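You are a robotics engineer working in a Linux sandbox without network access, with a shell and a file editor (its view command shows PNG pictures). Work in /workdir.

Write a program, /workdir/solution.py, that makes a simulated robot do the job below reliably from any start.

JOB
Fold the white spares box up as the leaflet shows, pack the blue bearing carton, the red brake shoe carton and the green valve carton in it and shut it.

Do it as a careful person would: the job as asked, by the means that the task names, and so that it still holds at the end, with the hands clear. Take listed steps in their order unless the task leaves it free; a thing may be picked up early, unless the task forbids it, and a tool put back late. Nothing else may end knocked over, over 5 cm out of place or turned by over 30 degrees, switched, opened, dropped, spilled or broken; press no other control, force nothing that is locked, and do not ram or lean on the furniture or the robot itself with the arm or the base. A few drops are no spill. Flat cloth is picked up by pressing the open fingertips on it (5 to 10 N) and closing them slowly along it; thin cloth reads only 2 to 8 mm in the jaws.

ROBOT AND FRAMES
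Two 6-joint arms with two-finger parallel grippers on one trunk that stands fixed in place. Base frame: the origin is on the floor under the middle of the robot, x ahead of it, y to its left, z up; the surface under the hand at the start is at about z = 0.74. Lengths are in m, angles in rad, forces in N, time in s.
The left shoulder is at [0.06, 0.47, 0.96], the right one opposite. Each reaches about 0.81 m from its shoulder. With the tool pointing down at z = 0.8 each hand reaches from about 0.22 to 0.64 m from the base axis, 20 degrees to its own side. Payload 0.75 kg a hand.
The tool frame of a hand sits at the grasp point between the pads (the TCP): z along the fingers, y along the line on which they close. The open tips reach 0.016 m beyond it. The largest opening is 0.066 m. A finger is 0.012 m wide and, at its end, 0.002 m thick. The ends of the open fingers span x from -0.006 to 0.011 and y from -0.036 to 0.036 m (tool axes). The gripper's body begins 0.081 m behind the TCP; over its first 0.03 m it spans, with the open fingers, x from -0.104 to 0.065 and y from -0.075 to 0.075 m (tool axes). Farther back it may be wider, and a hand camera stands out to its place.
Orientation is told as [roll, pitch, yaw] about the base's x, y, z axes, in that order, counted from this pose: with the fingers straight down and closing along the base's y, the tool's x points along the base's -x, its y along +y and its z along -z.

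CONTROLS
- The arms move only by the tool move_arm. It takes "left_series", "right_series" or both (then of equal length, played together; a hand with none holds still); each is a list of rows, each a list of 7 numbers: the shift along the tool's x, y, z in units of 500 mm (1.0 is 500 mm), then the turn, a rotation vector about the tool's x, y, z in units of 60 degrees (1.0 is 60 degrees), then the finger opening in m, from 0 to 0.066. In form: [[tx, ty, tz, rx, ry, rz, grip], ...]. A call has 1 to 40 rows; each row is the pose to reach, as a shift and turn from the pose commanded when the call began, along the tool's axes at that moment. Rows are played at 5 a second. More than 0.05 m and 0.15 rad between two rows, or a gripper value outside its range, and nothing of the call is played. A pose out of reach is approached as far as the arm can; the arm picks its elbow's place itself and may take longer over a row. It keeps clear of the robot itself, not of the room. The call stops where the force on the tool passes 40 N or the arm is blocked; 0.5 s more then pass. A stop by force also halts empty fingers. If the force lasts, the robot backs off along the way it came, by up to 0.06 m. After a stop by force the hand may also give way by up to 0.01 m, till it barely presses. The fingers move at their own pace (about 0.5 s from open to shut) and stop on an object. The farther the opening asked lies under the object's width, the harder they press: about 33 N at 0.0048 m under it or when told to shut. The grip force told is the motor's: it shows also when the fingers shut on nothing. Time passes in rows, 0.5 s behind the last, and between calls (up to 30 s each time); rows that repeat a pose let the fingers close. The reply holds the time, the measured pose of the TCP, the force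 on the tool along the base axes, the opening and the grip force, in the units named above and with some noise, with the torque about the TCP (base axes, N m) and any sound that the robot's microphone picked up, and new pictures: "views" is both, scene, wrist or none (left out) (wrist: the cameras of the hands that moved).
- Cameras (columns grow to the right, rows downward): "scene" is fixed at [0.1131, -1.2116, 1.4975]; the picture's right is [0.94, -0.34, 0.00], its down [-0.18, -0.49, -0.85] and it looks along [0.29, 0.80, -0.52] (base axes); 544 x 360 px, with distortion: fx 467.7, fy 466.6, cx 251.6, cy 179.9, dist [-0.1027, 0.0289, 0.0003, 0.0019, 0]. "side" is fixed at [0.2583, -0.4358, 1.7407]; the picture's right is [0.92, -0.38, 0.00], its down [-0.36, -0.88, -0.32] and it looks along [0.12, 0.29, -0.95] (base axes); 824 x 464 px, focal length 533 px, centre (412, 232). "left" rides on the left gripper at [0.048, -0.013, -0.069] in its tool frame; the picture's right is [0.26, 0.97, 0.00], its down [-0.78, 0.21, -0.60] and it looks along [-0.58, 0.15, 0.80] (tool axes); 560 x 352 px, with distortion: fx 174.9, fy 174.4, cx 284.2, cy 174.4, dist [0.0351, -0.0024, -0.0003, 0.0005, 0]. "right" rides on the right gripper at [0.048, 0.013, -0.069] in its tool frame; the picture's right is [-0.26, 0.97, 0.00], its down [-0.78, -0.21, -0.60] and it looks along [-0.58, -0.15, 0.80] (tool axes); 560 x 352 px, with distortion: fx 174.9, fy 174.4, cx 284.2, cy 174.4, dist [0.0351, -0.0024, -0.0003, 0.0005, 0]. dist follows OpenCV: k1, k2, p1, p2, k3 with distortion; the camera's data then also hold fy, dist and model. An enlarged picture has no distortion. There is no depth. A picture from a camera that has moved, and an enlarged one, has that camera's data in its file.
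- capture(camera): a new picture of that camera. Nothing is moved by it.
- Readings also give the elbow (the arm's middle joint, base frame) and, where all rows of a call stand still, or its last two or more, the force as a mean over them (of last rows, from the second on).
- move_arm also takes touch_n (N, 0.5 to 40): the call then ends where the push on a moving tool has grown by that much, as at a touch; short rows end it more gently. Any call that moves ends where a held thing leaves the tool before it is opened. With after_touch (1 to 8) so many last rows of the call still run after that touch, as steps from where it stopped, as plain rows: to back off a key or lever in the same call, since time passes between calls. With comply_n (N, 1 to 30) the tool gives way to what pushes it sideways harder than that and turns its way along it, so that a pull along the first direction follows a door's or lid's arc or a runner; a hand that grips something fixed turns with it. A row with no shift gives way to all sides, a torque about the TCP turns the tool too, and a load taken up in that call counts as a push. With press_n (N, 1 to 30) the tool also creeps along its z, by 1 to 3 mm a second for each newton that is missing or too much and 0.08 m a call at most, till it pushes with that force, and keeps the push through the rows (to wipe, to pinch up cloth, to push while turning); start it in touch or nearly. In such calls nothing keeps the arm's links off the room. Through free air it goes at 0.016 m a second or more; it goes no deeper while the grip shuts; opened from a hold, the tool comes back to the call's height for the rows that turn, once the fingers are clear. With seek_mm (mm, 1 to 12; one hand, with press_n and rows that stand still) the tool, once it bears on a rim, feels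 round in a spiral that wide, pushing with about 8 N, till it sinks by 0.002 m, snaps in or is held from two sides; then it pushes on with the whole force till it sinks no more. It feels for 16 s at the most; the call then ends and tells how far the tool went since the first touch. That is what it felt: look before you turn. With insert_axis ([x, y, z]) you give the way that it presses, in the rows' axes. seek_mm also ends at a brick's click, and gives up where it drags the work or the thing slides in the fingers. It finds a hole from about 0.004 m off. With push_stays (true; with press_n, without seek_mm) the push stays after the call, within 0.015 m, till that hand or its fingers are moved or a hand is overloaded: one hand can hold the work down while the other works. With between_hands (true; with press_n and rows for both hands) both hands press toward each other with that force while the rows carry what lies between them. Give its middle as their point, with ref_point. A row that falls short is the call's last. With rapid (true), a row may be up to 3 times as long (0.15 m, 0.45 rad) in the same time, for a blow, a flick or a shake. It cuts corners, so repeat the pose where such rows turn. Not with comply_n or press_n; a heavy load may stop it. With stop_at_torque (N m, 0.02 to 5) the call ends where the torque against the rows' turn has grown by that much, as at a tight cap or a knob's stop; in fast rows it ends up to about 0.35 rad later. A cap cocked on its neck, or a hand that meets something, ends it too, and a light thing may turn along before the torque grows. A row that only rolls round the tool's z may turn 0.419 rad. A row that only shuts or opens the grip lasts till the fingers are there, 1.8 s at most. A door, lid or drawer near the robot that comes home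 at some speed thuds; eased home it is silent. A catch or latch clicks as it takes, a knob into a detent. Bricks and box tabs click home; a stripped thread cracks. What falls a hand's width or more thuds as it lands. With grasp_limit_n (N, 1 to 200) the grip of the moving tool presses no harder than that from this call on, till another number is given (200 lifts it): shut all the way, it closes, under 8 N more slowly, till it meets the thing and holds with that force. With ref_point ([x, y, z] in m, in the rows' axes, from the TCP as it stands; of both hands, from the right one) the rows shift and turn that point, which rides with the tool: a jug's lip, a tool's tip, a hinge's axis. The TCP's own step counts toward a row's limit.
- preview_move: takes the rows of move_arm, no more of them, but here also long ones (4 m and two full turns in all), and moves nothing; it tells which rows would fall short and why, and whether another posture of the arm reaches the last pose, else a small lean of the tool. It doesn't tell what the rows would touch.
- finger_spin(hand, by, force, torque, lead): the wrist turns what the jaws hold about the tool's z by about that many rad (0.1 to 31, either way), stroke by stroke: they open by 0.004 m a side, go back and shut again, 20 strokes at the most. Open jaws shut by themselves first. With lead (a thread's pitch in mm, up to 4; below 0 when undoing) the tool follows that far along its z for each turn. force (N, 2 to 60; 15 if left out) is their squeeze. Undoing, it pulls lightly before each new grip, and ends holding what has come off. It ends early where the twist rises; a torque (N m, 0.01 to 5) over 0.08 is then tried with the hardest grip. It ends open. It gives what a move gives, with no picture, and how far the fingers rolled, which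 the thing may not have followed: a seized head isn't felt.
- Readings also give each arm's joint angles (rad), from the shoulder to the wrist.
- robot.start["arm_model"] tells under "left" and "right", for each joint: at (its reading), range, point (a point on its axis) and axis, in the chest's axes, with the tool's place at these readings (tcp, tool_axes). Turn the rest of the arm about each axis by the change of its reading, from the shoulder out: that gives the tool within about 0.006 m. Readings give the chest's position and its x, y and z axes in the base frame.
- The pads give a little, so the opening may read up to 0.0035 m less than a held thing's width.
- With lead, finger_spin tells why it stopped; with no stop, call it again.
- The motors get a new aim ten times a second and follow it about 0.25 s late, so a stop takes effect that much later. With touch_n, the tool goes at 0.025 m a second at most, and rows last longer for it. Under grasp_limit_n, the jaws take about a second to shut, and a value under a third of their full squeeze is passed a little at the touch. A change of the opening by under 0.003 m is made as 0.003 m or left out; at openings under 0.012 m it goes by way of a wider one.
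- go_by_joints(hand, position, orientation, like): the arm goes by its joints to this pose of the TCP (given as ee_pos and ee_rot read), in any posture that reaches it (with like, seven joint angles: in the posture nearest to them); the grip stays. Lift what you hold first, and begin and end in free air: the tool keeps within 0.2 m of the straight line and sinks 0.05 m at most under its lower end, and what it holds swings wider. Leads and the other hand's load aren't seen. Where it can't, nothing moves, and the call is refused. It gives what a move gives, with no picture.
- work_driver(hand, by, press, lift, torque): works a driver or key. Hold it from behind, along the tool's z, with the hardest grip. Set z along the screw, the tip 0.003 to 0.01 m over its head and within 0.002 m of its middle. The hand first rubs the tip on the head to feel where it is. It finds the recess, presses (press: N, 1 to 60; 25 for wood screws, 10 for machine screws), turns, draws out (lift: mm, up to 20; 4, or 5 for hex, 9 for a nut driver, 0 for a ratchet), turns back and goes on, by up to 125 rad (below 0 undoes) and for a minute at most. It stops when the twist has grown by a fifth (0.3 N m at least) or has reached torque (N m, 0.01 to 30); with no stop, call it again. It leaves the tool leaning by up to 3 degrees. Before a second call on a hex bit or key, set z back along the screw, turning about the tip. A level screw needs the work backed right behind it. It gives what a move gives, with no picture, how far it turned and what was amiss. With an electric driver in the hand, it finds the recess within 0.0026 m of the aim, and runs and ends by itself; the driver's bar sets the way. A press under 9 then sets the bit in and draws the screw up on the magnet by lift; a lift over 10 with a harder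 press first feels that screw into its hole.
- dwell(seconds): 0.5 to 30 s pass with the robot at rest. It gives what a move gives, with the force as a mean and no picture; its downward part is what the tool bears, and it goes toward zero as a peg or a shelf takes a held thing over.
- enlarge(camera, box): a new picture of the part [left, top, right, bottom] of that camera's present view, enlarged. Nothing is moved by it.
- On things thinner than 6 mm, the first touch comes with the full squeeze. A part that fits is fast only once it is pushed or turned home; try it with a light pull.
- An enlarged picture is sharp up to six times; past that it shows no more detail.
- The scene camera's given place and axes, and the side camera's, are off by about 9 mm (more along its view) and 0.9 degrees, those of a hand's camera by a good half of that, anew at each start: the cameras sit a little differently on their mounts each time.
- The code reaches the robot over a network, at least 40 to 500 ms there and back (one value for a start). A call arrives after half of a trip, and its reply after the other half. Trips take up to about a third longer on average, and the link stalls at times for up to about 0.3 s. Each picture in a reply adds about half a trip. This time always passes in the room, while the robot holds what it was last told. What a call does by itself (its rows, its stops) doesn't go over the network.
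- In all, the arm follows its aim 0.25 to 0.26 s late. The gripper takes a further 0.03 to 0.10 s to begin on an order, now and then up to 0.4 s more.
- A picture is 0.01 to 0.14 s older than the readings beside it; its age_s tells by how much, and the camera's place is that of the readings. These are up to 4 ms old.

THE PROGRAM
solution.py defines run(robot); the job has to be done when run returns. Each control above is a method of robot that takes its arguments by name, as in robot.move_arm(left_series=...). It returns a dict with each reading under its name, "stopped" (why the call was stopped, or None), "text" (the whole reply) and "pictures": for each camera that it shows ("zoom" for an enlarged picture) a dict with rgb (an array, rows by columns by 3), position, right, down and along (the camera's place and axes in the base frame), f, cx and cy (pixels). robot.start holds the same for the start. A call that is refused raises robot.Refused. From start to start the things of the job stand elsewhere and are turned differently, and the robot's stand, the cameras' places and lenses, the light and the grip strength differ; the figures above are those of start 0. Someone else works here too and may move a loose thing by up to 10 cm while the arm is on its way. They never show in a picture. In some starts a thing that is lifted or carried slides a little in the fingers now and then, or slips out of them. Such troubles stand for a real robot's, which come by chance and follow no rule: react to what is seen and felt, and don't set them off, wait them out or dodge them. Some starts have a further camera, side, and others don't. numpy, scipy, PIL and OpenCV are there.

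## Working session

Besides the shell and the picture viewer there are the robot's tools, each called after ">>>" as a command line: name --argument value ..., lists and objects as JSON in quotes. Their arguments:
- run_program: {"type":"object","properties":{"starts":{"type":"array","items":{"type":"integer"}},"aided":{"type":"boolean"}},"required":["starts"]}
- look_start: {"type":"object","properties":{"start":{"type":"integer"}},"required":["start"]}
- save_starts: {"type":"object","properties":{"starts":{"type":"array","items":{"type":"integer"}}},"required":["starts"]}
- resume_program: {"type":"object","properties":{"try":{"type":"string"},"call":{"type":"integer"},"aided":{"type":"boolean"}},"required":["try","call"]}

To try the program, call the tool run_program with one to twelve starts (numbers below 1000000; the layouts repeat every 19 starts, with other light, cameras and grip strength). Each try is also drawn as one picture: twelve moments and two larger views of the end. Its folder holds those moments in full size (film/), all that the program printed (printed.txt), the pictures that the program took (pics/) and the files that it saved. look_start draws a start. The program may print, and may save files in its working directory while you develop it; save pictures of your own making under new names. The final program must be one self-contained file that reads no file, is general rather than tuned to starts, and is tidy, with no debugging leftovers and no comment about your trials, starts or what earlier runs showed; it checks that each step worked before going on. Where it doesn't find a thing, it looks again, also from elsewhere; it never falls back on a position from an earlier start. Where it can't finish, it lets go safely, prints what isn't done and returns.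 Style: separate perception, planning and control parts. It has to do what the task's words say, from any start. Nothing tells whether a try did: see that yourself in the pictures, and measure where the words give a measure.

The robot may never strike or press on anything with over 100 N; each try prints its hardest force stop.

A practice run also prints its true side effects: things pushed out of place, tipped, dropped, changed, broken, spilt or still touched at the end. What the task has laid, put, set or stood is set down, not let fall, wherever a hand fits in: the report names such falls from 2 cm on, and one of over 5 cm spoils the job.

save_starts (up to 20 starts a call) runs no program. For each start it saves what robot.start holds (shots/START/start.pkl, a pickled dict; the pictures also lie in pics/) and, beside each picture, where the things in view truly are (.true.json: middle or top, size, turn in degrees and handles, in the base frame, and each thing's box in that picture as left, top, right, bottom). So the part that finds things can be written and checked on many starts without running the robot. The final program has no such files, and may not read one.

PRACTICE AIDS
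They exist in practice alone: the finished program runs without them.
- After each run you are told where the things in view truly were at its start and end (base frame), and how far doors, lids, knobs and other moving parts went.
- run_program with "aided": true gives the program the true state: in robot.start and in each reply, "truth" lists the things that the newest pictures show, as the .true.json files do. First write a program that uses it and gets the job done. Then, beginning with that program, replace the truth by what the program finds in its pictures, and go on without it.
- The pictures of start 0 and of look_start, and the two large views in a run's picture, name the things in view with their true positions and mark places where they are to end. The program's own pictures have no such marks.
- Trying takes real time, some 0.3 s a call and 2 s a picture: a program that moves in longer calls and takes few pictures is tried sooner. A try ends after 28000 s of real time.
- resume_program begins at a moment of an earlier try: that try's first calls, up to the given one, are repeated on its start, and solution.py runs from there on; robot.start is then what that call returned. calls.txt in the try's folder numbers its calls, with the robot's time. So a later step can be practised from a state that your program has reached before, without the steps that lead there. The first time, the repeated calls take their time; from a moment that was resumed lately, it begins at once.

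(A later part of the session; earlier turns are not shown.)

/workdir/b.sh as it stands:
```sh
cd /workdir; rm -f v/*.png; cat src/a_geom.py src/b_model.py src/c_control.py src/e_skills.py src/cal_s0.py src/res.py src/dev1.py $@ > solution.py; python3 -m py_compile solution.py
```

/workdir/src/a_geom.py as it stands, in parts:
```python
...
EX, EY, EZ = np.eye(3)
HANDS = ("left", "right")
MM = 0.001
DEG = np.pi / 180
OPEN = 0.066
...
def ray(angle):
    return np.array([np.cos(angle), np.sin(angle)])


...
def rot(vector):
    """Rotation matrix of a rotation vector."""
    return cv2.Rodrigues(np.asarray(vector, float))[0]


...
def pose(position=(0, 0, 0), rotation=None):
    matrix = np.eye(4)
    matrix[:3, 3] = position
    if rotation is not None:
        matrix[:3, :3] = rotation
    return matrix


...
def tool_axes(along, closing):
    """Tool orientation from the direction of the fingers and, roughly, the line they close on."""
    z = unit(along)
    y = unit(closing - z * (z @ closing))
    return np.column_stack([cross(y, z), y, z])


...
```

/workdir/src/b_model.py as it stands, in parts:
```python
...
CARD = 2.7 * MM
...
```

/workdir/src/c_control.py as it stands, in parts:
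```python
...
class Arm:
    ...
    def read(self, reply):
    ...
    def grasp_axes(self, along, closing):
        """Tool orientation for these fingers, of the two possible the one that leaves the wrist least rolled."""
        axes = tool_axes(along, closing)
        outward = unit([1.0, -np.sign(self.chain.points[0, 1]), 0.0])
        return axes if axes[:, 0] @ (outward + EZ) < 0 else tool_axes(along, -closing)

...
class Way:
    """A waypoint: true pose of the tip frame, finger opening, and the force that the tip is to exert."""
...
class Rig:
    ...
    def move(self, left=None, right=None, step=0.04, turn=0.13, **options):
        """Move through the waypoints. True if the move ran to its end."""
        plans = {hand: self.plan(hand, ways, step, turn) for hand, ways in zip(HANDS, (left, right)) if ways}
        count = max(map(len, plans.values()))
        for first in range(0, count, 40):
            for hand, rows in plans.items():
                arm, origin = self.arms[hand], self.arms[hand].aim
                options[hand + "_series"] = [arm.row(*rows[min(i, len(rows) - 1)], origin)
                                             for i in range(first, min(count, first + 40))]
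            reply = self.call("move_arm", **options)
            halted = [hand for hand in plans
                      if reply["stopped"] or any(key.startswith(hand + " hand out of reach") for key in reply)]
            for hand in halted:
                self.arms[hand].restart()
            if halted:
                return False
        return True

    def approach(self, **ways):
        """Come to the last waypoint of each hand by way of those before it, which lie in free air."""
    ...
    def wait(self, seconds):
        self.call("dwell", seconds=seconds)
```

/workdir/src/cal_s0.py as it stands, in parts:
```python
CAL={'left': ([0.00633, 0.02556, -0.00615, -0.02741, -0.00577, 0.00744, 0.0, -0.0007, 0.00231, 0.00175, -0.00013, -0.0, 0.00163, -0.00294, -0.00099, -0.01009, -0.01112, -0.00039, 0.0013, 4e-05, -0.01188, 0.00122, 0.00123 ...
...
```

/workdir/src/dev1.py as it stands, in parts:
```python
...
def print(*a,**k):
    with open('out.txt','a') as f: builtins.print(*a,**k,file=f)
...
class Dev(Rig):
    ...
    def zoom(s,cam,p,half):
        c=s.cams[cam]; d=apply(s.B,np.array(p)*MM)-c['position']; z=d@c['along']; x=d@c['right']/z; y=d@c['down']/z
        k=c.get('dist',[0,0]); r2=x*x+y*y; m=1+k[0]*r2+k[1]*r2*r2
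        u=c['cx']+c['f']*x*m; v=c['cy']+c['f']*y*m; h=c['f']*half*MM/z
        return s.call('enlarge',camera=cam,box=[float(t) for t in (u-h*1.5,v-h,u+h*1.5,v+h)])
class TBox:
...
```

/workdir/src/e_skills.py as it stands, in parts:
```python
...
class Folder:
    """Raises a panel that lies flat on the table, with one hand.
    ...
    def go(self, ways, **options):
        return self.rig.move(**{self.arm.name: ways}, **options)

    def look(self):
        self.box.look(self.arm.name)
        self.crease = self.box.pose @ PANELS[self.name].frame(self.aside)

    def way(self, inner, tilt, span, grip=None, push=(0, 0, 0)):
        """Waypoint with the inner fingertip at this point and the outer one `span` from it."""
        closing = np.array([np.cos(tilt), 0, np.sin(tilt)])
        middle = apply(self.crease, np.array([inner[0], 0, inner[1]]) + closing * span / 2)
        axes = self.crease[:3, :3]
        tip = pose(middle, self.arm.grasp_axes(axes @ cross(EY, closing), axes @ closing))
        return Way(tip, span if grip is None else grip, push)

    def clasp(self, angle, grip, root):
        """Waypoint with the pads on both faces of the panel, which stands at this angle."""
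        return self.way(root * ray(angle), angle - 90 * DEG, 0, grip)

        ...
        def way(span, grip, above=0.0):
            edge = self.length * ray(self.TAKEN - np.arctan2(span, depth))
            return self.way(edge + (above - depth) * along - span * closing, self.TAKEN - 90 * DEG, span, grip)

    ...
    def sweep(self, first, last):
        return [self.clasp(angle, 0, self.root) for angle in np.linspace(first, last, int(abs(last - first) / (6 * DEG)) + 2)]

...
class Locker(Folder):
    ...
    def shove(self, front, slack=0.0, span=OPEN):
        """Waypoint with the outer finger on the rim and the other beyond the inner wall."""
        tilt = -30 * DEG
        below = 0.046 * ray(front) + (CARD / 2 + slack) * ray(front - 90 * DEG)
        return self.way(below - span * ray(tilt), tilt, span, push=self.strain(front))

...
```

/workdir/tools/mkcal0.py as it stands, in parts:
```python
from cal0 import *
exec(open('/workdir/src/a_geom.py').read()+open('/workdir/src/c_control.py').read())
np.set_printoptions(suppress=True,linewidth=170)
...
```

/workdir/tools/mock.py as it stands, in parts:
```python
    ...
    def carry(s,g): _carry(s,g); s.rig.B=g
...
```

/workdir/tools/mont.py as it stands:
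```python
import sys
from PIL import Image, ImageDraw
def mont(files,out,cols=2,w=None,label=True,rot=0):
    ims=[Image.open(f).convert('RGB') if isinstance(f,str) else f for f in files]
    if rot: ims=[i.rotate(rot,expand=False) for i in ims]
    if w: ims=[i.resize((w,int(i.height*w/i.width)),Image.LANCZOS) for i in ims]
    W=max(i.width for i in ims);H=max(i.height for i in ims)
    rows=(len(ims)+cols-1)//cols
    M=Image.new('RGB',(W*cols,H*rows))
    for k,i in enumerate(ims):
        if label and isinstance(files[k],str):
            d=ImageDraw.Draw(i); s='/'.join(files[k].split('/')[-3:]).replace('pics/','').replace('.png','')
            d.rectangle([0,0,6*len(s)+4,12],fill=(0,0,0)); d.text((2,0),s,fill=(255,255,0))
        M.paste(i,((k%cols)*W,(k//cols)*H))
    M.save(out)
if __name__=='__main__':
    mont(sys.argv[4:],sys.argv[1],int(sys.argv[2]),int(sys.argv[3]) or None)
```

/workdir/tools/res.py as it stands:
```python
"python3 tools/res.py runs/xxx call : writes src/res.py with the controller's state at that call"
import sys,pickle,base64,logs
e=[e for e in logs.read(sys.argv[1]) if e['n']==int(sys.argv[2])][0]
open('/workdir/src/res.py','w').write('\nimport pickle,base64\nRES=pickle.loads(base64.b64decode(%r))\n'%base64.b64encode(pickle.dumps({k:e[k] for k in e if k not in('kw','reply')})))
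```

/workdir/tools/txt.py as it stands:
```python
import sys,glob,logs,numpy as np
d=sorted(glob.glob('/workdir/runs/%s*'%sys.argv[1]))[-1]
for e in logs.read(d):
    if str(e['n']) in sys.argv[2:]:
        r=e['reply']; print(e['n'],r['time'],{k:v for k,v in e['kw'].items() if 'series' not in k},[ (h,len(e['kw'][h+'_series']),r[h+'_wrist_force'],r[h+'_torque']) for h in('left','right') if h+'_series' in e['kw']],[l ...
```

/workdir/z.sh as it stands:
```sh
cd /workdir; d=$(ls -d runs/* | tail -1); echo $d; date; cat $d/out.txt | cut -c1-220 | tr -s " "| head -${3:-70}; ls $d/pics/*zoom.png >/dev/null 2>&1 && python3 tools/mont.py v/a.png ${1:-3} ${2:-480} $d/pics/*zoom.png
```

>>> resume_program --try "037_start0" --call 127 --aided true

```text
start 0: the program ran to its end; ended at 389 s after 27 calls; force stops 0; side effects: spares front is still touched; spares inner is still touched; spares back is still touched; picture: runs/039_start0/film.png
truly, at the start (base frame, m): white spares box middle [0.474, -0.168, 0.741], turned 163.0 degrees; blue bearing carton middle [0.361, 0.139, 0.749], turned 21.0 degrees; white spares box inside top [0.473, -0.17, 0.743], turned 163.0 degrees; red brake shoe carton middle [0.565, 0.133, 0.749], turned 143.0 degrees; green valve carton middle [0.342, 0.055, 0.749], turned 156.0 degrees; grey hip guide middle [0.385, 0.272, 0.781], turned -90.0 degrees; white spares box right back ear middle [0.32, -0.233, 0.741], turned to 0.0 degrees (shut 90.0, open 0.0); white spares box right side middle [0.352, -0.13, 0.741], turned to 0.0 degrees (shut 90.0, open 0.0); white spares box back wall middle [0.442, -0.272, 0.741], turned to -0.0 degrees (shut 90.0, open 0.0); white spares box right lid wing middle [0.298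, -0.338, 0.741], turned to 0.0 degrees (shut 90.0, open 0.0); white spares box right front ear middle [0.383, -0.028, 0.741], turned to -0.0 degrees (shut 90.0, open 0.0); white spares box lid middle [0.412, -0.37, 0.741], turned to 0.0 degrees (shut 90.0, open 0.0); green foam cell middle [0.36, 0.345, 0.768], turned -88.0 degrees; white spares box front wall middle [0.506, -0.065, 0.741], turned to -0.0 degrees (shut 90.0, open 0.0); grey hip guide middle [0.53, 0.272, 0.781], turned -90.0 degrees; yellow foam cell middle [0.443, 0.345, 0.762], turned -88.0 degrees
truly, at the end (base frame, m): white spares box middle [0.363, -0.087, 0.741], turned -166.0 degrees; blue bearing carton middle [0.361, 0.139, 0.749], turned 21.0 degrees; white spares box inside top [0.363, -0.089, 0.743], turned -166.0 degrees; red brake shoe carton middle [0.565, 0.133, 0.749], turned 143.0 degrees; green valve carton middle [0.342, 0.055, 0.749], turned 156.0 degrees; white spares box front wall middle [0.342, -0.008, 0.768], turned to 90.5 degrees (shut 90.0, open 0.0); white spares box inner wall middle [0.344, -0.014, 0.772], turned to 120.0 degrees (shut 90.0, open 0.0); white spares box back wall middle [0.39, -0.192, 0.741], turned to -0.1 degrees (shut 90.0, open 0.0); white spares box wall top middle [0.343, -0.012, 0.796], turned to 59.5 degrees (shut 90.0, open 0.0); white spares box left front ear middle [0.414, 0.007, 0.769], turned to 89.9 degrees (shut 90.0, open 0.0); white spares box right back ear middle [0.312, -0.186, 0.769], turned to 80.2 degrees (shut 90.0, open 0.0); white spares box left back ear middle [0.455, -0.15, 0.769], turned to 79.6 degrees (shut 90.0, open 0.0); white spares box lid middle [0.415, -0.292, 0.742], turned to 0.6 degrees (shut 90.0, open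 0.0); white spares box right side middle [0.263, -0.113, 0.768], turned to 87.8 degrees (shut 90.0, open 0.0); white spares box left side middle [0.462, -0.062, 0.768], turned to 87.8 degrees (shut 90.0, open 0.0); white spares box right lid wing middle [0.302, -0.324, 0.742], turned to 0.1 degrees (shut 90.0, open 0.0)
truly, parts that move: white spares box right back ear turns from 90 (shut) to 0 (open) degrees: 0 at the start, -11.8 to 139.5 on the way, 80.2 at the end; white spares box right side turns from 90 (shut) to 0 (open) degrees: 0 at the start, 0 to 141.7 on the way, 87.8 at the end; white spares box back wall turns from 90 (shut) to 0 (open) degrees: -0 at the start, -0.6 to 0.9 on the way, -0.1 at the end; white spares box right lid wing turns from 90 (shut) to 0 (open) degrees: 0 at the start, 0 to 0.1 on the way, 0.1 at the end; white spares box right front ear turns from 90 (shut) to 0 (open) degrees: -0 at the start, -11.6 to 140.2 on the way, 89.9 at the end; white spares box lid turns from 90 (shut) to 0 (open) degrees: 0 at the start, -0.3 to 0.6 on the way, 0.6 at the end; white spares box front wall turns from 90 (shut) to 0 (open) degrees: -0 at the start, -2.8 to 92.8 on the way, 90.5 at the end; white spares box inner wall turns from 90 (shut) to 0 (open) degrees: -0 at the start, -0 to 134.8 on the way, 120 at the end
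```

```bash
cd /workdir && sh z.sh 3 480 130; d=$(ls -d runs/*|tail -1); python3 tools/mont.py v/a.png 2 520 $d/pics/*zoom.png $(ls $d/pics/*left.png|tail -1) $(ls $d/pics/*right.png|tail -1)
```

```text
runs/039_start0
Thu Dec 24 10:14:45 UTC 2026
128 t343 r(108 -9 101) e(-0 1 -1) g40.0/0 box 0.393 -0.270 -0.6 nbe 80 ns 79 nfe 82 front 52 inner 78 top 1 fbe 80 ffe 80 fs 78
129 t344 r(106 -10 75) e(-1 -0 -1) g40.0/0
131 t348 r(103 -9 14) e(-0 2 -2) g2.0/33 box 0.392 -0.270 -0.5 front 51 ffe 83 fs 85
132 t354 r(108 -10 96) e(-0 1 -5) g39.8/0 box 0.365 -0.089 13.8 ffe 82 fs 83
134 t356 r(-0 -114 30) e(-0 1 0) g59.9/0 box 0.365 -0.089 13.7
135 t358 r(0 -116 3) e(0 -1 1) g59.6/0
136 t360 r(1 -116 2) e(1 -0 -1) g59.6/0 box 0.365 -0.089 13.9
137 t363 l(-2 119 137) e(-2 -1 2) g66.1/0
138 t365 l(-2 120 106) e(-2 -0 1) g66.1/0
140 t367 l(0 92 48) e(0 1 1) g66.1/0 box 0.365 -0.089 14.0
141 t369 l(2 57 68) e(2 -3 5) g66.1/0 box 0.365 -0.089 13.9 tilt 1 nfe 88 front 83 ffe 88 fs 81
142 t372 l(0 65 65) e(0 -2 2) g55.7/0 box 0.365 -0.089 13.9 front 82
 [ 8.4 -8.2 -5.8]
143 t374 l(0 65 62) e(0 -4 4) g46.2/0 box 0.365 -0.089 13.9 tilt 1 front 84
 [-6.8 10.4 2.6]
144 t376 l(0 61 54) e(-0 -7 7) g41.2/3 box 0.365 -0.089 13.9 nfe 94 front 90 inner 93 top 2 ffe 90
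 [-5.6 9.4 8.3]
145 t378 l(-0 60 50) e(-0 -9 14) g39.5/13 ns 80 nfe 96 front 91 inner 101 top 1 ffe 96
 [-4.6 9.9 22.4]
146 t380 l(-1 65 29) e(-1 -4 3) g32.5/13 box 0.365 -0.089 13.8 ns 84 nfe 90 front 90 inner 121 top 16 ffe 90 fs 84
 [-2.3 5.2 18.1]
147 t380 top 19
148 t382 l(-3 70 15) e(-3 -3 -2) g21.0/8 box 0.365 -0.089 13.9 ns 87 inner 124 top 37 fs 87
 [ 2.2 -1.5 16.4]
149 t384 l(-5 77 5) e(-5 -1 -12) g8.4/28 box 0.364 -0.089 13.9 tilt 1 ns 88 inner 123 top 57 fs 88
 [ 12.8 -22.3 -9.3]
151 t386 l(-5 77 3) e(-7 0 -14) g8.1/28 box 0.363 -0.088 14.4 inner 120 top 59
 [ 11.5 -23.2 0.2]
152 t388 l(-5 77 2) e(-7 1 -15) g8.1/28 box 0.363 -0.087 14.4
 [ 8.5 -15.3 4.5]
```

View /workdir/v/a.png

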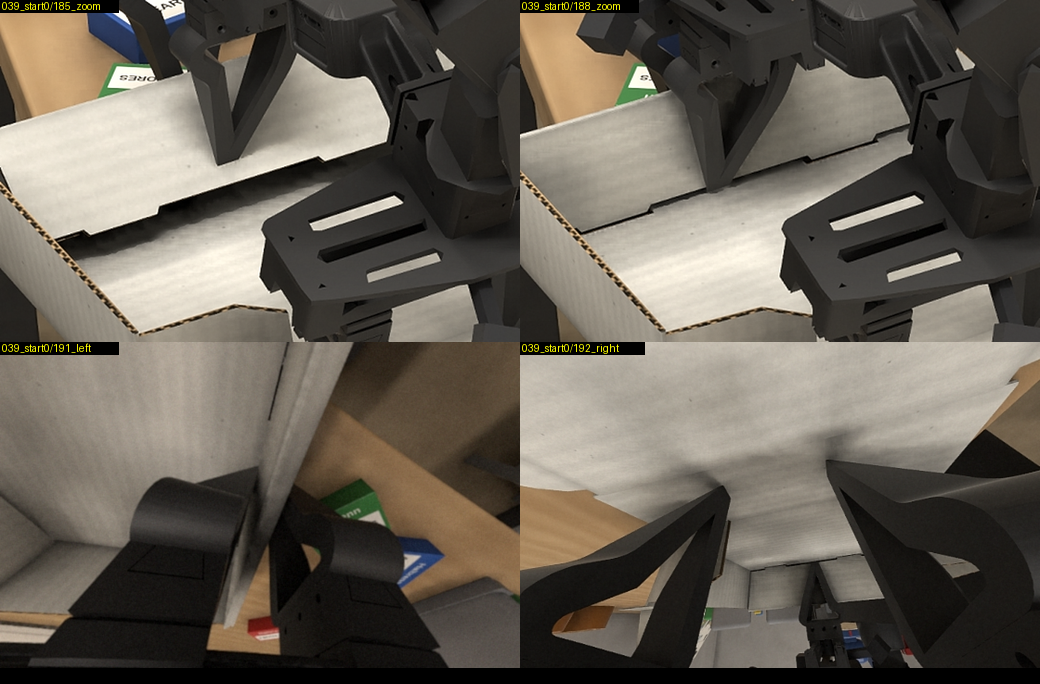

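```bash
cd /workdir && python3 tools/txt.py 039 148 149 151 152; python3 tools/res.py runs/039_start0 154 && cat > exp/e17.py <<'E'
def run(robot):
    b=Dev(robot,CAL); box=TBox(b); L=b.arms['left']; R=b.arms['right']; B=box.pose
    f=Locker(b,box,'front',0,'left')
    w=lambda h,p: Way(B@pose([0,-0.115,h],tool_axes([0,0.35,-1],-EX)),0.06,-EZ*p)
    b.move(right=[w(CARD,0),w(0.1,0)])
    peg=lambda z,g: f.way((-0.007,z),0,0.0084,g)
    f.go([peg(0.004,0.012)]*2+[peg(0.012,0.012)]+[peg(0.012,0)]*5,grasp_limit_n=10)
    p=lambda h,p: Way(B@pose([0.05,0.0755,h],R.grasp_axes(np.array([-0.6,0.1,-1]),EY)),0,-EZ*p)
    b.approach(right=[Way(pose(B[:3,:3]@[0.02,-0.08,0])@p(0.1,0).tip,0),p(0.075,0),p(0.06,0)])
    b.zoom('scene',[0,75,80],120)
    for F in (8,14,20,26,32):
        b.move(right=[p(0.057,F)]*2); print('   ',R.force)
    b.zoom('scene',[0,75,40],60)
    b.move(right=[p(0.06,0),p(0.08,0),Way(pose(B[:3,:3]@[0.02,-0.12,0])@p(0.15,0).tip,0)])
    f.go([peg(0.012,0.04)]*3+[peg(0.1,0.04)],grasp_limit_n=200)
    b.zoom('scene',[0,75,40],60)
E
sh b.sh exp/e17.py && python3 tools/mock.py runs/039_start0 154
```

```text
148 382.1 {} [('left', 4, [2.2, -1.5, 16.4], [-0.16, -0.12, 0.04])] ["left joints allow a turn about the tool's z of: [4.189, -1.745]"]
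149 383.8 {} [('left', 4, [12.8, -22.3, -9.3], [0.02, -0.01, 0.13])] ["left joints allow a turn about the tool's z of: [4.189, -1.745]"]
151 386.2 {} [('left', 4, [11.5, -23.2, 0.2], [0.09, -0.21, 0.13])] ["left joints allow a turn about the tool's z of: [4.189, -1.745]"]
152 387.9 {} [('left', 4, [8.5, -15.3, 4.5], [-0.08, -0.04, 0.12])] ["left joints allow a turn about the tool's z of: [4.189, -1.745]"]
1 t4 r(5 -115 109) e(5 0 9) g60.0/10 box 0.363 -0.087 14.4 front 90 inner 120 top 60 nfe 90 ffe 90 nbe 80 fbe 80 ns 88 fs 88
2 t8 l(-0 72 28) e(-0 -7 15) g6.0/10

  File "/workdir/solution.py", line 688, in run
    b.approach(right=[Way(pose(B[:3,:3]@[0.02,-0.08,0])@p(0.1,0).tip,0),p(0.075,0),p(0.06,0)])
  File "/workdir/solution.py", line 374, in approach
    if self.move(**{hand: path[:-1] for hand, path in ways.items()}):
  File "/workdir/solution.py", line 355, in move
    plans = {hand: self.plan(hand, ways, step, turn) for hand, ways in zip(HANDS, (left, right)) if ways}
  File "/workdir/solution.py", line 348, in plan
    raise Trouble(f"the {hand} hand cannot reach {way.tip[:3, 3].round(3)}")
<run_path>.Trouble: the right hand cannot reach [ 0.432 -0.074  0.84 ]
```

```bash
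cd /workdir && cat > exp/e17.py <<'E'
def run(robot):
    b=Dev(robot,CAL); box=TBox(b); L=b.arms['left']; R=b.arms['right']; B=box.pose
    f=Locker(b,box,'front',0,'left')
    peg=lambda z,g,p=0: f.way((-0.007,z),0,0.0084,g,-f.crease[:3,0]*p)
    f.go([peg(0.004,0.014,3)]*2+[peg(0.012,0.014,3)])
    f=Locker(b,box,'front',0.05,'left')
    f.go([peg(0.012,0.014,3)]*3); f.go([peg(0.012,0)]*6,grasp_limit_n=10)
    w=lambda h,p: Way(B@pose([0,-0.115,h],tool_axes([0,0.35,-1],-EX)),0.06,-EZ*p)
    b.move(right=[w(CARD,0),w(0.1,0)]); box.look('left'); B=box.pose
    p=lambda h,p,y=0.076: Way(B@pose([-0.08,y,h],tool_axes([0.15,0,-1],-EX)),0,-EZ*p)
    b.approach(right=[p(0.1,0,-0.08),p(0.1,0),p(0.075,0),p(0.06,0)])
    b.zoom('scene',[0,75,120],150)
    for F in (8,14,20,26,32):
        b.move(right=[p(0.057,F)]*2); print('   ',R.force)
    b.zoom('scene',[0,75,40],70)
    b.move(right=[p(0.06,0),p(0.1,0),p(0.15,0,-0.1)])
    f.go([peg(0.012,0.04)]*3+[peg(0.1,0.04)],grasp_limit_n=200)
    b.zoom('scene',[0,75,40],70)
E
sh b.sh exp/e17.py && python3 tools/mock.py runs/039_start0 154
```

```text
mock ok 28.3
```

>>> resume_program --try "039_start0" --call 154 --aided true

```text
start 0: the program ran to its end; ended at 419 s after 17 calls; force stops 0; side effects: spares front is still touched; spares inner is still touched; picture: runs/040_start0/film.png
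truly, at the start (base frame, m): white spares box middle [0.474, -0.168, 0.741], turned 163.0 degrees; blue bearing carton middle [0.361, 0.139, 0.749], turned 21.0 degrees; white spares box inside top [0.473, -0.17, 0.743], turned 163.0 degrees; red brake shoe carton middle [0.565, 0.133, 0.749], turned 143.0 degrees; green valve carton middle [0.342, 0.055, 0.749], turned 156.0 degrees; grey hip guide middle [0.385, 0.272, 0.781], turned -90.0 degrees; white spares box right back ear middle [0.32, -0.233, 0.741], turned to 0.0 degrees (shut 90.0, open 0.0); white spares box right side middle [0.352, -0.13, 0.741], turned to 0.0 degrees (shut 90.0, open 0.0); white spares box back wall middle [0.442, -0.272, 0.741], turned to -0.0 degrees (shut 90.0, open 0.0); white spares box right lid wing middle [0.298, -0.338, 0.741], turned to 0.0 degrees (shut 90.0, open 0.0); white spares box right front ear middle [0.383, -0.028, 0.741], turned to -0.0 degrees (shut 90.0, open 0.0); white spares box lid middle [0.412, -0.37, 0.741], turned to 0.0 degrees (shut 90.0, open 0.0); green foam cell middle [0.36, 0.345, 0.768], turned -88.0 degrees; white spares box front wall middle [0.506, -0.065, 0.741], turned to -0.0 degrees (shut 90.0, open 0.0); grey hip guide middle [0.53, 0.272, 0.781], turned -90.0 degrees; yellow foam cell middle [0.443, 0.345, 0.762], turned -88.0 degrees
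truly, at the end (base frame, m): white spares box middle [0.403, -0.053, 0.816], turned -166.0 degrees; blue bearing carton middle [0.361, 0.139, 0.749], turned 21.0 degrees; white spares box inside top [0.403, -0.055, 0.818], turned -166.0 degrees; red brake shoe carton middle [0.565, 0.133, 0.749], turned 143.0 degrees; green valve carton middle [0.342, 0.055, 0.749], turned 156.0 degrees; white spares box inner wall middle [0.376, 0.004, 0.856], turned to 100.7 degrees (shut 90.0, open 0.0); white spares box front wall middle [0.375, 0.025, 0.843], turned to 86.4 degrees (shut 90.0, open 0.0); white spares box right front ear middle [0.308, 0.004, 0.821], turned to 89.3 degrees (shut 90.0, open 0.0); white spares box wall top middle [0.366, 0.022, 0.871], turned to 37.8 degrees (shut 90.0, open 0.0); white spares box left front ear middle [0.443, 0.037, 0.867], turned to 89.3 degrees (shut 90.0, open 0.0); white spares box right side middle [0.3, -0.079, 0.81], turned to 87.7 degrees (shut 90.0, open 0.0); white spares box left side middle [0.49, -0.032, 0.874], turned to 87.7 degrees (shut 90.0, open 0.0); white spares box right back ear middle [0.347, -0.153, 0.818], turned to 80.2 degrees (shut 90.0, open 0.0); white spares box left back ear middle [0.483, -0.12, 0.864], turned to 79.5 degrees (shut 90.0, open 0.0); white spares box back wall middle [0.43, -0.158, 0.813], turned to -1.9 degrees (shut 90.0, open 0.0); grey hip guide middle [0.385, 0.272, 0.781], turned -90.0 degrees
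truly, parts that move: white spares box right back ear turns from 90 (shut) to 0 (open) degrees: 0 at the start, 0 to 80.3 on the way, 80.2 at the end; white spares box right side turns from 90 (shut) to 0 (open) degrees: 0 at the start, 0 to 88 on the way, 87.7 at the end; white spares box back wall turns from 90 (shut) to 0 (open) degrees: -0 at the start, -1.9 to 4.1 on the way, -1.9 at the end; white spares box right lid wing turns from 90 (shut) to 0 (open) degrees: 0 at the start, 0 to 0.1 on the way, 0.1 at the end; white spares box right front ear turns from 90 (shut) to 0 (open) degrees: -0 at the start, -0 to 95.5 on the way, 89.3 at the end; white spares box lid turns from 90 (shut) to 0 (open) degrees: 0 at the start, 0 to 0.6 on the way, 0.6 at the end; white spares box front wall turns from 90 (shut) to 0 (open) degrees: -0 at the start, -0 to 91.2 on the way, 86.4 at the end; white spares box inner wall turns from 90 (shut) to 0 (open) degrees: 78.3 at the start, 78.3 to 123.7 on the way, 100.7 at the end
```

```bash
cd /workdir && sh z.sh 3 480 130
```

```text
runs/040_start0
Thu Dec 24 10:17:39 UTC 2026
155 t392 l(-5 74 12) e(-6 -5 -1) g14.6/1 box 0.363 -0.087 14.5 tilt 4 nbe 80 ns 88 back 4 nfe 90 front 90 inner 120 top 54 fbe 80 ffe 90 fs 88
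156 t395 l(12 75 13) e(-19 -12 -1) g12.6/4 box 0.376 -0.089 10.0 tilt 1 back 1 inner 122
157 t397 l(12 77 12) e(-19 -10 -2) g9.0/8 top 59
158 t400 r(-36 -118 98) e(1 0 -2) g59.9/0 box 0.400 -0.075 12.9 tilt 1 back 0 inner 120 top 60
159 t400 box 0.400 -0.075 13.1 tilt 1
160 t403 r(-80 75 71) e(-0 -1 -4) g0.0/25
161 t404 r(-79 77 59) e(1 1 -1) g0.0/26 box 0.400 -0.075 13.3 tilt 1
162 t404 box 0.400 -0.074 13.3 tilt 1
163 t406 r(-80 77 56) e(1 0 -1) g0.0/25 box 0.402 -0.074 13.9 tilt 1
 [ 0. 2.3 15.6]
164 t408 r(-80 77 56) e(1 0 -1) g0.0/26
 [-1.2 -0.6 18.8]
165 t409 r(-80 78 56) e(1 0 -1) g0.0/26 box 0.402 -0.074 14.1 tilt 1
 [ 2.9 8. 24.4]
166 t411 r(-80 77 56) e(1 0 -1) g0.0/26 inner 119 top 61
 [ 0.7 4.1 27.8]
167 t412 r(-80 78 55) e(1 0 -2) g0.0/26 box 0.402 -0.074 14.2 tilt 1
 [ 2.6 7.5 34.9]
168 t412 box 0.401 -0.074 14.4 tilt 1
169 t416 r(-79 78 86) e(4 176 -64) g0.0/26 box 0.401 -0.075 14.4 tilt 1 inner 118 top 62 right hand out of reach, approached as far as the arm canrow 9 (row 9: the arm would meet the other arm; short by 0.011 m and 0.0 r
170 t418 l(4 64 87) e(2 7 -15) g38.9/4 box 0.403 -0.053 13.7 tilt 18 back -2 front 86 inner 101 top 38
171 t418 box 0.403 -0.053 13.9 tilt 18
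```

View /workdir/v/a.png

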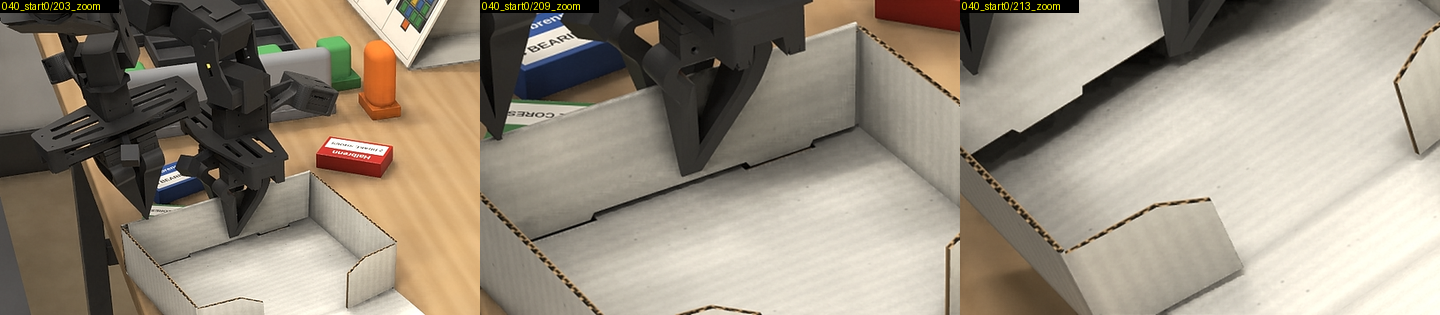

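```bash
cd /workdir && python3 tools/res.py runs/037_start0 127 && cat > exp/e16.py <<'E'
def run(robot):
    b=Dev(robot,CAL); box=TBox(b); L=b.arms['left']; R=b.arms['right']
    Folder(b,box,'far side',-0.01).carry(pose([0.365,-0.09,0.74],rot(EZ*14*DEG)))
    box.look('right'); B=box.pose
    w=lambda h,p: Way(B@pose([0.04,-0.115,h],tool_axes([0,0.35,-1],-EX)),0.06,-EZ*p)
    b.approach(right=[w(0.1,0),w(0.03,0),w(CARD,0)]); b.move(right=[w(CARD,22)])
    f=Locker(b,box,'front',0.04,'left')
    b.approach(left=[f.way((0.01, height), -30 * DEG, OPEN) for height in (0.15, 0.12)]); f.look()
    F=80*DEG
    front=box.angles['front']
    f.go([f.shove(front, 0.01)], step=0.015)
    f.go([f.shove(a) for a in np.linspace(front, F, 7)],views='wrist')
    def peg(y,z,tilt,span,inward,down,under=0):
        return f.way(np.array([y,z])*MM-span*MM*ray(tilt*DEG),tilt*DEG,span*MM,(span-under)*MM,push=-f.crease[:3,0]*inward-EZ*down)
    last=(9.5,45,-30,66,3.5,0,0)
    for k,shape in enumerate([(9.5,45,-36,50,3.5,0,0),(9,44,-5,42,2.5,5,0),(4,24,-2,33,1.5,16,0),(2,14,-1,20,1.5,14,0),(1.4,6,0,9.6,2,6,0)]):
        f.go([peg(*s) for s in np.linspace(last,shape,6)[1:]],step=0.008); last=shape
    b.move(right=[w(CARD,0),w(0.1,0)]); box.look('left'); B=box.pose
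    p=lambda h,p,y=0.075: Way(B@pose([-0.075,y,h],tool_axes([0.1,0,-1],-EX)),0,-EZ*p)
    b.approach(right=[p(0.09,0,-0.08),p(0.08,0),p(0.075,0),p(0.06,0)])
    for F in (10,16,22,28,34):
        b.move(right=[p(0.056,F)]*2); print('   ',R.force)
    b.wait(3)
    b.zoom('scene',[0,75,40],70)
    b.move(right=[p(0.06,0),p(0.075,0),p(0.1,0,-0.1)])
    f.go([peg(8,6,0,25,0,0)]*3)
    f.go([peg(15,6,0,66,0,0)]*3)
    b.zoom('scene',[0,75,40],70)
E
sh b.sh exp/e16.py && python3 tools/mock.py runs/037_start0 127
```

```text
mock ok 57.1
```

>>> resume_program --try "037_start0" --call 127 --aided true

```text
start 0: the program ran to its end; ended at 413 s after 36 calls; force stops 1, the hardest at 40 N; side effects: spares front is still touched; spares roll is still touched; picture: runs/041_start0/film.png
truly, at the start (base frame, m): white spares box middle [0.474, -0.168, 0.741], turned 163.0 degrees; blue bearing carton middle [0.361, 0.139, 0.749], turned 21.0 degrees; white spares box inside top [0.473, -0.17, 0.743], turned 163.0 degrees; red brake shoe carton middle [0.565, 0.133, 0.749], turned 143.0 degrees; green valve carton middle [0.342, 0.055, 0.749], turned 156.0 degrees; grey hip guide middle [0.385, 0.272, 0.781], turned -90.0 degrees; white spares box right back ear middle [0.32, -0.233, 0.741], turned to 0.0 degrees (shut 90.0, open 0.0); white spares box right side middle [0.352, -0.13, 0.741], turned to 0.0 degrees (shut 90.0, open 0.0); white spares box back wall middle [0.442, -0.272, 0.741], turned to -0.0 degrees (shut 90.0, open 0.0); white spares box right lid wing middle [0.298, -0.338, 0.741], turned to 0.0 degrees (shut 90.0, open 0.0); white spares box right front ear middle [0.383, -0.028, 0.741], turned to -0.0 degrees (shut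 90.0, open 0.0); white spares box lid middle [0.412, -0.37, 0.741], turned to 0.0 degrees (shut 90.0, open 0.0); green foam cell middle [0.36, 0.345, 0.768], turned -88.0 degrees; white spares box front wall middle [0.506, -0.065, 0.741], turned to -0.0 degrees (shut 90.0, open 0.0); grey hip guide middle [0.53, 0.272, 0.781], turned -90.0 degrees; yellow foam cell middle [0.443, 0.345, 0.762], turned -88.0 degrees
truly, at the end (base frame, m): white spares box middle [0.374, -0.102, 0.742], turned -167.0 degrees; blue bearing carton middle [0.361, 0.139, 0.749], turned 21.0 degrees; white spares box inside top [0.374, -0.103, 0.743], turned -167.0 degrees; red brake shoe carton middle [0.565, 0.133, 0.749], turned 143.0 degrees; green valve carton middle [0.342, 0.055, 0.749], turned 156.0 degrees; white spares box left front ear middle [0.429, -0.005, 0.771], turned to 83.6 degrees (shut 90.0, open 0.0); white spares box inner wall middle [0.355, -0.02, 0.798], turned to 79.0 degrees (shut 90.0, open 0.0); white spares box front wall middle [0.352, -0.008, 0.764], turned to 57.9 degrees (shut 90.0, open 0.0); white spares box wall top middle [0.349, 0.005, 0.79], turned to 31.6 degrees (shut 90.0, open 0.0); white spares box right back ear middle [0.319, -0.2, 0.771], turned to 79.9 degrees (shut 90.0, open 0.0); white spares box left side middle [0.476, -0.078, 0.768], turned to 83.2 degrees (shut 90.0, open 0.0); white spares box right front ear middle [0.282, -0.039, 0.771], turned to 83.5 degrees (shut 90.0, open 0.0); white spares box right side middle [0.272, -0.125, 0.768], turned to 83.1 degrees (shut 90.0, open 0.0); white spares box back wall middle [0.398, -0.207, 0.741], turned to 0.0 degrees (shut 90.0, open 0.0); white spares box left back ear middle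 [0.467, -0.166, 0.771], turned to 79.2 degrees (shut 90.0, open 0.0); white spares box right lid wing middle [0.308, -0.337, 0.742], turned to 0.1 degrees (shut 90.0, open 0.0)
truly, parts that move: white spares box right back ear turns from 90 (shut) to 0 (open) degrees: 0 at the start, 0 to 80.3 on the way, 79.9 at the end; white spares box right side turns from 90 (shut) to 0 (open) degrees: 0 at the start, 0 to 87.9 on the way, 83.1 at the end; white spares box back wall turns from 90 (shut) to 0 (open) degrees: -0 at the start, -1.2 to 1.1 on the way, 0 at the end; white spares box right lid wing turns from 90 (shut) to 0 (open) degrees: 0 at the start, 0 to 0.1 on the way, 0.1 at the end; white spares box right front ear turns from 90 (shut) to 0 (open) degrees: -0 at the start, -0 to 94.2 on the way, 83.5 at the end; white spares box lid turns from 90 (shut) to 0 (open) degrees: 0 at the start, -0.2 to 0.2 on the way, -0.2 at the end; white spares box front wall turns from 90 (shut) to 0 (open) degrees: -0 at the start, -0 to 90.9 on the way, 57.9 at the end; white spares box inner wall turns from 90 (shut) to 0 (open) degrees: 78.3 at the start, 78.3 to 123.2 on the way, 79 at the end
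```

```bash
cd /workdir && sh z.sh 3 480 130
```

```text
runs/041_start0
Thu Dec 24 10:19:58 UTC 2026
128 t343 r(108 -10 101) e(-1 0 -1) g40.0/0 box 0.393 -0.270 -0.6 nbe 80 ns 79 nfe 82 front 52 inner 78 top 1 fbe 80 ffe 80 fs 78
129 t344 r(106 -10 75) e(-1 -0 -1) g40.0/0
131 t348 r(104 -8 14) e(-0 2 -3) g2.0/33 box 0.391 -0.270 -0.3 front 51 ffe 83 fs 84
132 t354 r(109 -11 98) e(1 -0 -3) g39.8/0 box 0.365 -0.089 14.0 ffe 82 fs 83
134 t356 r(40 -114 30) e(0 1 0) g59.9/0
135 t358 r(40 -114 3) e(-1 1 0) g59.6/0
136 t360 r(40 -114 2) e(0 1 -1) g59.4/0 box 0.366 -0.089 13.9
137 t363 l(37 119 136) e(-2 -1 1) g66.1/0 box 0.366 -0.089 13.8
138 t364 l(37 120 107) e(-2 -0 2) g66.1/0
140 t367 l(41 92 48) e(1 1 2) g66.1/0
141 t369 l(42 59 69) e(2 -3 6) g66.1/0 box 0.366 -0.089 13.8 tilt 1 back 1 nfe 87 front 81 ffe 88 fs 81
142 t371 l(39 68 63) e(-1 -3 2) g50.1/0 box 0.366 -0.089 13.8
143 t374 l(39 62 54) e(-1 -7 6) g42.6/4 back -0 nfe 94 front 88 inner 95 top 3 ffe 89
144 t376 l(40 61 48) e(0 -8 22) g39.2/3 box 0.366 -0.090 14.1 front 91 inner 102 top 4 ffe 94 STOP row 5 (left hand): the force on the tool passed its limit at 40 N (the readings
145 t379 l(41 66 36) e(1 -9 21) g28.3/27 box 0.367 -0.091 14.0 nfe 90 front 90 inner 117 top 14 ffe 90 fs 84
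146 t381 l(41 69 34) e(1 -11 26) g22.4/28 box 0.367 -0.091 13.8 inner 121 top 22 fs 85
147 t384 r(53 -109 128) e(13 2 28) g59.9/0 box 0.367 -0.092 13.6 ns 87 inner 123 top 50 fs 87
148 t384 top 53
149 t387 r(-57 -67 112) e(17 -139 37) g0.0/26 box 0.365 -0.089 13.9 inner 122 top 57 STOP row 4 (left hand): the held thing left the tool; the commanded pose is now the 
150 t388 r(-56 -66 107) e(17 -137 32) g0.0/26 box 0.365 -0.089 13.9 tilt 1 back -1 STOP row 1 (left hand): the held thing left the tool; the commanded pose is now the 
151 t390 r(-76 73 78) e(-2 2 3) g0.0/26 box 0.365 -0.089 13.6 tilt 1 top 58
152 t392 r(-71 71 62) e(2 0 2) g0.0/25
153 t393 r(-78 63 46) e(-5 -8 -10) g0.0/26
 [1.8 1. 4.5]
154 t395 r(-81 59 39) e(-8 -12 -17) g0.0/26 inner 121
 [-0.4 1.7 2.7]
155 t396 r(-83 54 33) e(-10 -17 -23) g0.0/26
 [-1.7 -1.6 2.9]
156 t398 r(-87 49 27) e(-14 -22 -29) g0.0/26
 [1.5 2.2 3.6]
157 t400 r(-87 47 22) e(-14 -24 -34) g0.0/26 box 0.364 -0.089 13.6
 [-0.2 0.5 4.6]
158 t403 box 0.364 -0.090 13.6 tilt 1
159 t403 back -0
160 t408 r(-73 -105 101) e(-1 -2 1) g0.0/26 box 0.364 -0.090 13.7
161 t410 l(40 70 12) e(4 -1 4) g23.8/2 box 0.367 -0.082 13.5 tilt 1 inner 116 top 46
162 t412 l(39 74 22) e(5 -4 15) g66.1/0 box 0.374 -0.102 13.1 ns 83 nfe 84 front 58 inner 79 top 32 ffe 84 fs 83
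```

```bash
cd /workdir && python3 tools/res.py runs/041_start0 140 && cat > exp/e16.py <<'E'
def run(robot):
    b=Dev(robot,CAL); box=TBox(b); L=b.arms['left']; R=b.arms['right']; B=box.pose
    w=lambda h,p: Way(B@pose([0.04,-0.115,h],tool_axes([0,0.35,-1],-EX)),0.06,-EZ*p)
    f=Locker(b,box,'front',0.04,'left')
    F=90*DEG
    front=box.angles['front']
    f.go([f.shove(a) for a in np.linspace(front, F, 7)],views='wrist')
    def peg(y,z,tilt,span,inward,down,under=0):
        return f.way(np.array([y,z])*MM-span*MM*ray(tilt*DEG),tilt*DEG,span*MM,(span-under)*MM,push=-f.crease[:3,0]*inward-EZ*down)
    last=(1.4,46,-30,66,4.7,0,0)
    for k,shape in enumerate([(1.4,46,-30,50,4.0,0,0),(1.4,44,-3,43,2,4,0),(1.4,26,-2,33,1.5,10,0),(1.4,14,-1,20,1.5,10,0),(1.4,6,0,9.6,2,5,0)]):
        f.go([peg(*s) for s in np.linspace(last,shape,6)[1:]],step=0.008); last=shape; print('   ',L.force)
    b.wait(2); print(L.opening,L.squeeze)
    b.move(right=[w(CARD,0),w(0.1,0)]); box.look('left'); B=box.pose
    p=lambda h,p,y=0.077: Way(B@pose([-0.075,y,h],tool_axes([0.1,0,-1],-EX)),0,-EZ*p)
    b.approach(right=[p(0.09,0,-0.08),p(0.08,0),p(0.075,0),p(0.06,0)])
    for F in (10,16,22,28,34):
        b.move(right=[p(0.056,F)]*2); print('   ',R.force,L.opening,L.squeeze)
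    b.wait(3)
    b.zoom('scene',[0,75,40],70)
    b.move(right=[p(0.06,0),p(0.075,0),p(0.1,0,-0.1)])
    f.go([peg(8,6,0,25,0,0)]*3)
    f.go([peg(15,6,0,66,0,0)]*3)
    b.zoom('scene',[0,75,40],70)
E
sh b.sh exp/e16.py && python3 tools/mock.py runs/041_start0 140
```

```text
mock ok 33.29999999999984
```

>>> resume_program --try "041_start0" --call 140 --aided true

```text
start 0: the program ran to its end; ended at 412 s after 22 calls; force stops 3, the hardest at 50 N; side effects: spares roll is still touched; picture: runs/042_start0/film.png
truly, at the start (base frame, m): white spares box middle [0.474, -0.168, 0.741], turned 163.0 degrees; blue bearing carton middle [0.361, 0.139, 0.749], turned 21.0 degrees; white spares box inside top [0.473, -0.17, 0.743], turned 163.0 degrees; red brake shoe carton middle [0.565, 0.133, 0.749], turned 143.0 degrees; green valve carton middle [0.342, 0.055, 0.749], turned 156.0 degrees; grey hip guide middle [0.385, 0.272, 0.781], turned -90.0 degrees; white spares box right back ear middle [0.32, -0.233, 0.741], turned to 0.0 degrees (shut 90.0, open 0.0); white spares box right side middle [0.352, -0.13, 0.741], turned to 0.0 degrees (shut 90.0, open 0.0); white spares box back wall middle [0.442, -0.272, 0.741], turned to -0.0 degrees (shut 90.0, open 0.0); white spares box right lid wing middle [0.298, -0.338, 0.741], turned to 0.0 degrees (shut 90.0, open 0.0); white spares box right front ear middle [0.383, -0.028, 0.741], turned to -0.0 degrees (shut 90.0, open 0.0); white spares box lid middle [0.412, -0.37, 0.741], turned to 0.0 degrees (shut 90.0, open 0.0); green foam cell middle [0.36, 0.345, 0.768], turned -88.0 degrees; white spares box front wall middle [0.506, -0.065, 0.741], turned to -0.0 degrees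 (shut 90.0, open 0.0); grey hip guide middle [0.53, 0.272, 0.781], turned -90.0 degrees; yellow foam cell middle [0.443, 0.345, 0.762], turned -88.0 degrees
truly, at the end (base frame, m): white spares box middle [0.369, -0.102, 0.742], turned -167.0 degrees; blue bearing carton middle [0.361, 0.139, 0.749], turned 21.0 degrees; white spares box inside top [0.37, -0.103, 0.743], turned -167.0 degrees; red brake shoe carton middle [0.565, 0.133, 0.749], turned 143.0 degrees; green valve carton middle [0.342, 0.055, 0.749], turned 156.0 degrees; white spares box left front ear middle [0.425, -0.005, 0.771], turned to 83.7 degrees (shut 90.0, open 0.0); white spares box front wall middle [0.348, -0.008, 0.764], turned to 58.2 degrees (shut 90.0, open 0.0); white spares box wall top middle [0.344, 0.007, 0.79], turned to 8.2 degrees (shut 90.0, open 0.0); white spares box inner wall middle [0.349, -0.013, 0.808], turned to 79.1 degrees (shut 90.0, open 0.0); white spares box left side middle [0.471, -0.078, 0.768], turned to 83.3 degrees (shut 90.0, open 0.0); white spares box right back ear middle [0.314, -0.2, 0.772], turned to 80.0 degrees (shut 90.0, open 0.0); white spares box right front ear middle [0.277, -0.039, 0.772], turned to 83.2 degrees (shut 90.0, open 0.0); white spares box right side middle [0.267, -0.125, 0.768], turned to 82.6 degrees (shut 90.0, open 0.0); white spares box back wall middle [0.394, -0.207, 0.741], turned to 0.0 degrees (shut 90.0, open 0.0); white spares box left back ear middle [0.462, -0.166, 0.771], turned to 79.2 degrees (shut 90.0, open 0.0); white spares box right lid wing middle [0.303, -0.337, 0.742], turned to 0.1 degrees (shut 90.0, open 0.0)
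truly, parts that move: white spares box right back ear turns from 90 (shut) to 0 (open) degrees: 0 at the start, 0 to 80.3 on the way, 80 at the end; white spares box right side turns from 90 (shut) to 0 (open) degrees: 0 at the start, 0 to 85.6 on the way, 82.6 at the end; white spares box back wall turns from 90 (shut) to 0 (open) degrees: -0 at the start, -0.3 to 0.8 on the way, 0 at the end; white spares box right lid wing turns from 90 (shut) to 0 (open) degrees: 0 at the start, 0 to 0.1 on the way, 0.1 at the end; white spares box right front ear turns from 90 (shut) to 0 (open) degrees: -0 at the start, -0 to 94 on the way, 83.2 at the end; white spares box lid turns from 90 (shut) to 0 (open) degrees: 0 at the start, 0 to 0.2 on the way, -0 at the end; white spares box front wall turns from 90 (shut) to 0 (open) degrees: -0 at the start, -0 to 91.4 on the way, 58.2 at the end; white spares box inner wall turns from 90 (shut) to 0 (open) degrees: 78.3 at the start, 78.3 to 122.9 on the way, 79.1 at the end
```

```bash
cd /workdir && sh z.sh 3 480 130
```

```text
runs/042_start0
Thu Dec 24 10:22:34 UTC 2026
141 t369 l(41 51 68) e(1 -3 4) g66.1/0 box 0.366 -0.089 13.8 tilt 1 nbe 80 ns 79 nfe 91 front 91 inner 78 top 1 fbe 80 ffe 91 fs 81
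142 t372 l(41 58 62) e(1 -3 3) g50.4/1 box 0.366 -0.089 13.8 nfe 93 ffe 94
 [ 9.9 -9.2 -4.4]
143 t373 l(42 58 56) e(2 -3 9) g44.0/0 nfe 94 inner 88 top 5 ffe 96
 [-10.7 17.4 10.9]
144 t376 l(43 62 53) e(3 -5 25) g37.5/3 box 0.366 -0.089 14.1 nfe 93 inner 96 top 3 ffe 93 STOP row 5 (left hand): the force on the tool passed its limit at 44 N (the readings
 [-5.1 8.7 0.5]
145 t378 l(43 67 53) e(6 -11 38) g36.1/0 box 0.369 -0.094 13.1 nfe 89 front 87 inner 100 ffe 89 STOP row 8 (left hand): the force on the tool passed its limit at 50 N (the readings
 [-3.5 4.2 0.6]
146 t380 l(43 70 53) e(7 -17 46) g22.7/3 box 0.370 -0.096 12.6 nfe 91 front 90 inner 104 top 4 ffe 91 STOP row 8 (left hand): the force on the tool passed its limit at 40 N (the readings
 [-4.2 5.3 1. ]
0.0221 1.6
148 t386 r(54 -102 125) e(14 2 25) g59.9/0 box 0.370 -0.098 12.5 ns 82 nfe 89 front 89 ffe 89
150 t389 r(-61 78 96) e(14 0 21) g0.0/26 box 0.371 -0.099 12.5 inner 105
151 t391 r(-59 82 82) e(17 4 22) g0.0/25
152 t392 r(-62 76 68) e(13 -2 12) g0.0/25
 [0. 1.7 2.4] 0.0221 2.1
153 t394 r(-63 73 63) e(12 -5 7) g0.0/26
 [-1.5 -2.3 4.1] 0.0221 2.0
154 t396 r(-63 72 61) e(12 -6 5) g0.0/26
 [-0.8 -1.3 9.2] 0.0218 1.5
155 t397 r(-64 70 59) e(12 -8 3) g0.0/26 inner 106
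 [-0.9 -2.2 12.7] 0.0218 1.9
156 t399 r(-64 70 58) e(11 -8 2) g0.0/26 inner 108
 [ 0.1 0.5 17.5] 0.0218 1.8
157 t403 box 0.370 -0.099 12.5 ns 83 inner 112 fs 83
159 t407 r(-61 -97 121) e(14 2 21) g0.0/25 box 0.370 -0.099 12.6
160 t410 l(43 69 29) e(6 -11 22) g25.8/6 box 0.368 -0.091 13.1 ns 86 front 90 inner 123 top 22 fs 86
161 t411 l(40 75 8) e(2 -1 1) g65.5/0 box 0.369 -0.101 13.1 ns 83 nfe 83 front 58 inner 79 top 8 ffe 84 fs 83
162 t411 box 0.369 -0.101 12.9
```

```bash
cd /workdir && python3 tools/txt.py 042 144; python3 tools/txt.py 041 149; python3 - <<'E'
s=open('/workdir/src/c_control.py').read()
s=s.replace('''            halted = [hand for hand in plans
''','''            halted = [hand for hand in HANDS
''')
open('/workdir/src/c_control.py','w').write(s)
E
python3 tools/res.py runs/035_start0 27 && cat > exp/e15.py <<'E'
def run(robot):
    b=Dev(robot,CAL); box=TBox(b); R=b.arms['right']
    f=Folder(b,box,'near side',-0.03); f.root=0.032
    def rel(a):
        f.go([f.clasp(a*DEG,0,f.root)]*2+[f.clasp(a*DEG,0.03,f.root)]*4); print('  side',b.ang['near side']/DEG)
        f.go([f.clasp(a*DEG,0,f.root)]*4)
    for hold in (2,6,15,30):
        f.go(f.sweep(85*DEG,147*DEG)); b.wait(hold); print('  held',hold,b.ang['near side']/DEG)
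        f.go(f.sweep(147*DEG,92*DEG)); rel(92)
    rel(78); rel(92); rel(72); rel(92); rel(110)
E
sh b.sh exp/e15.py && python3 tools/mock.py runs/035_start0 27
```

```text
144 375.7 {} [('left', 5, [-5.1, 8.7, 0.5], [-0.19, -0.18, 0.04])] ["left joints allow a turn about the tool's z of: [4.189, -1.745]", 'stops so far: 1, the hardest at 44 N', 'stopped in row 5 (left hand): the force on the tool passed its limit at 44 N (the readings are from after the stop); the commanded pose is now the measured one']
149 387.1 {} [('right', 8, [0.8, 0.3, 1.0], [-0.17, 0.21, -0.03])] ["right joints allow a turn about the tool's z of: [3.84, -2.094]", 'stops so far: 1, the hardest at 40 N', 'stopped in row 4 (left hand): the held thing left the tool; the commanded pose is now the measured one']
mock ok 61.39999999999997
```

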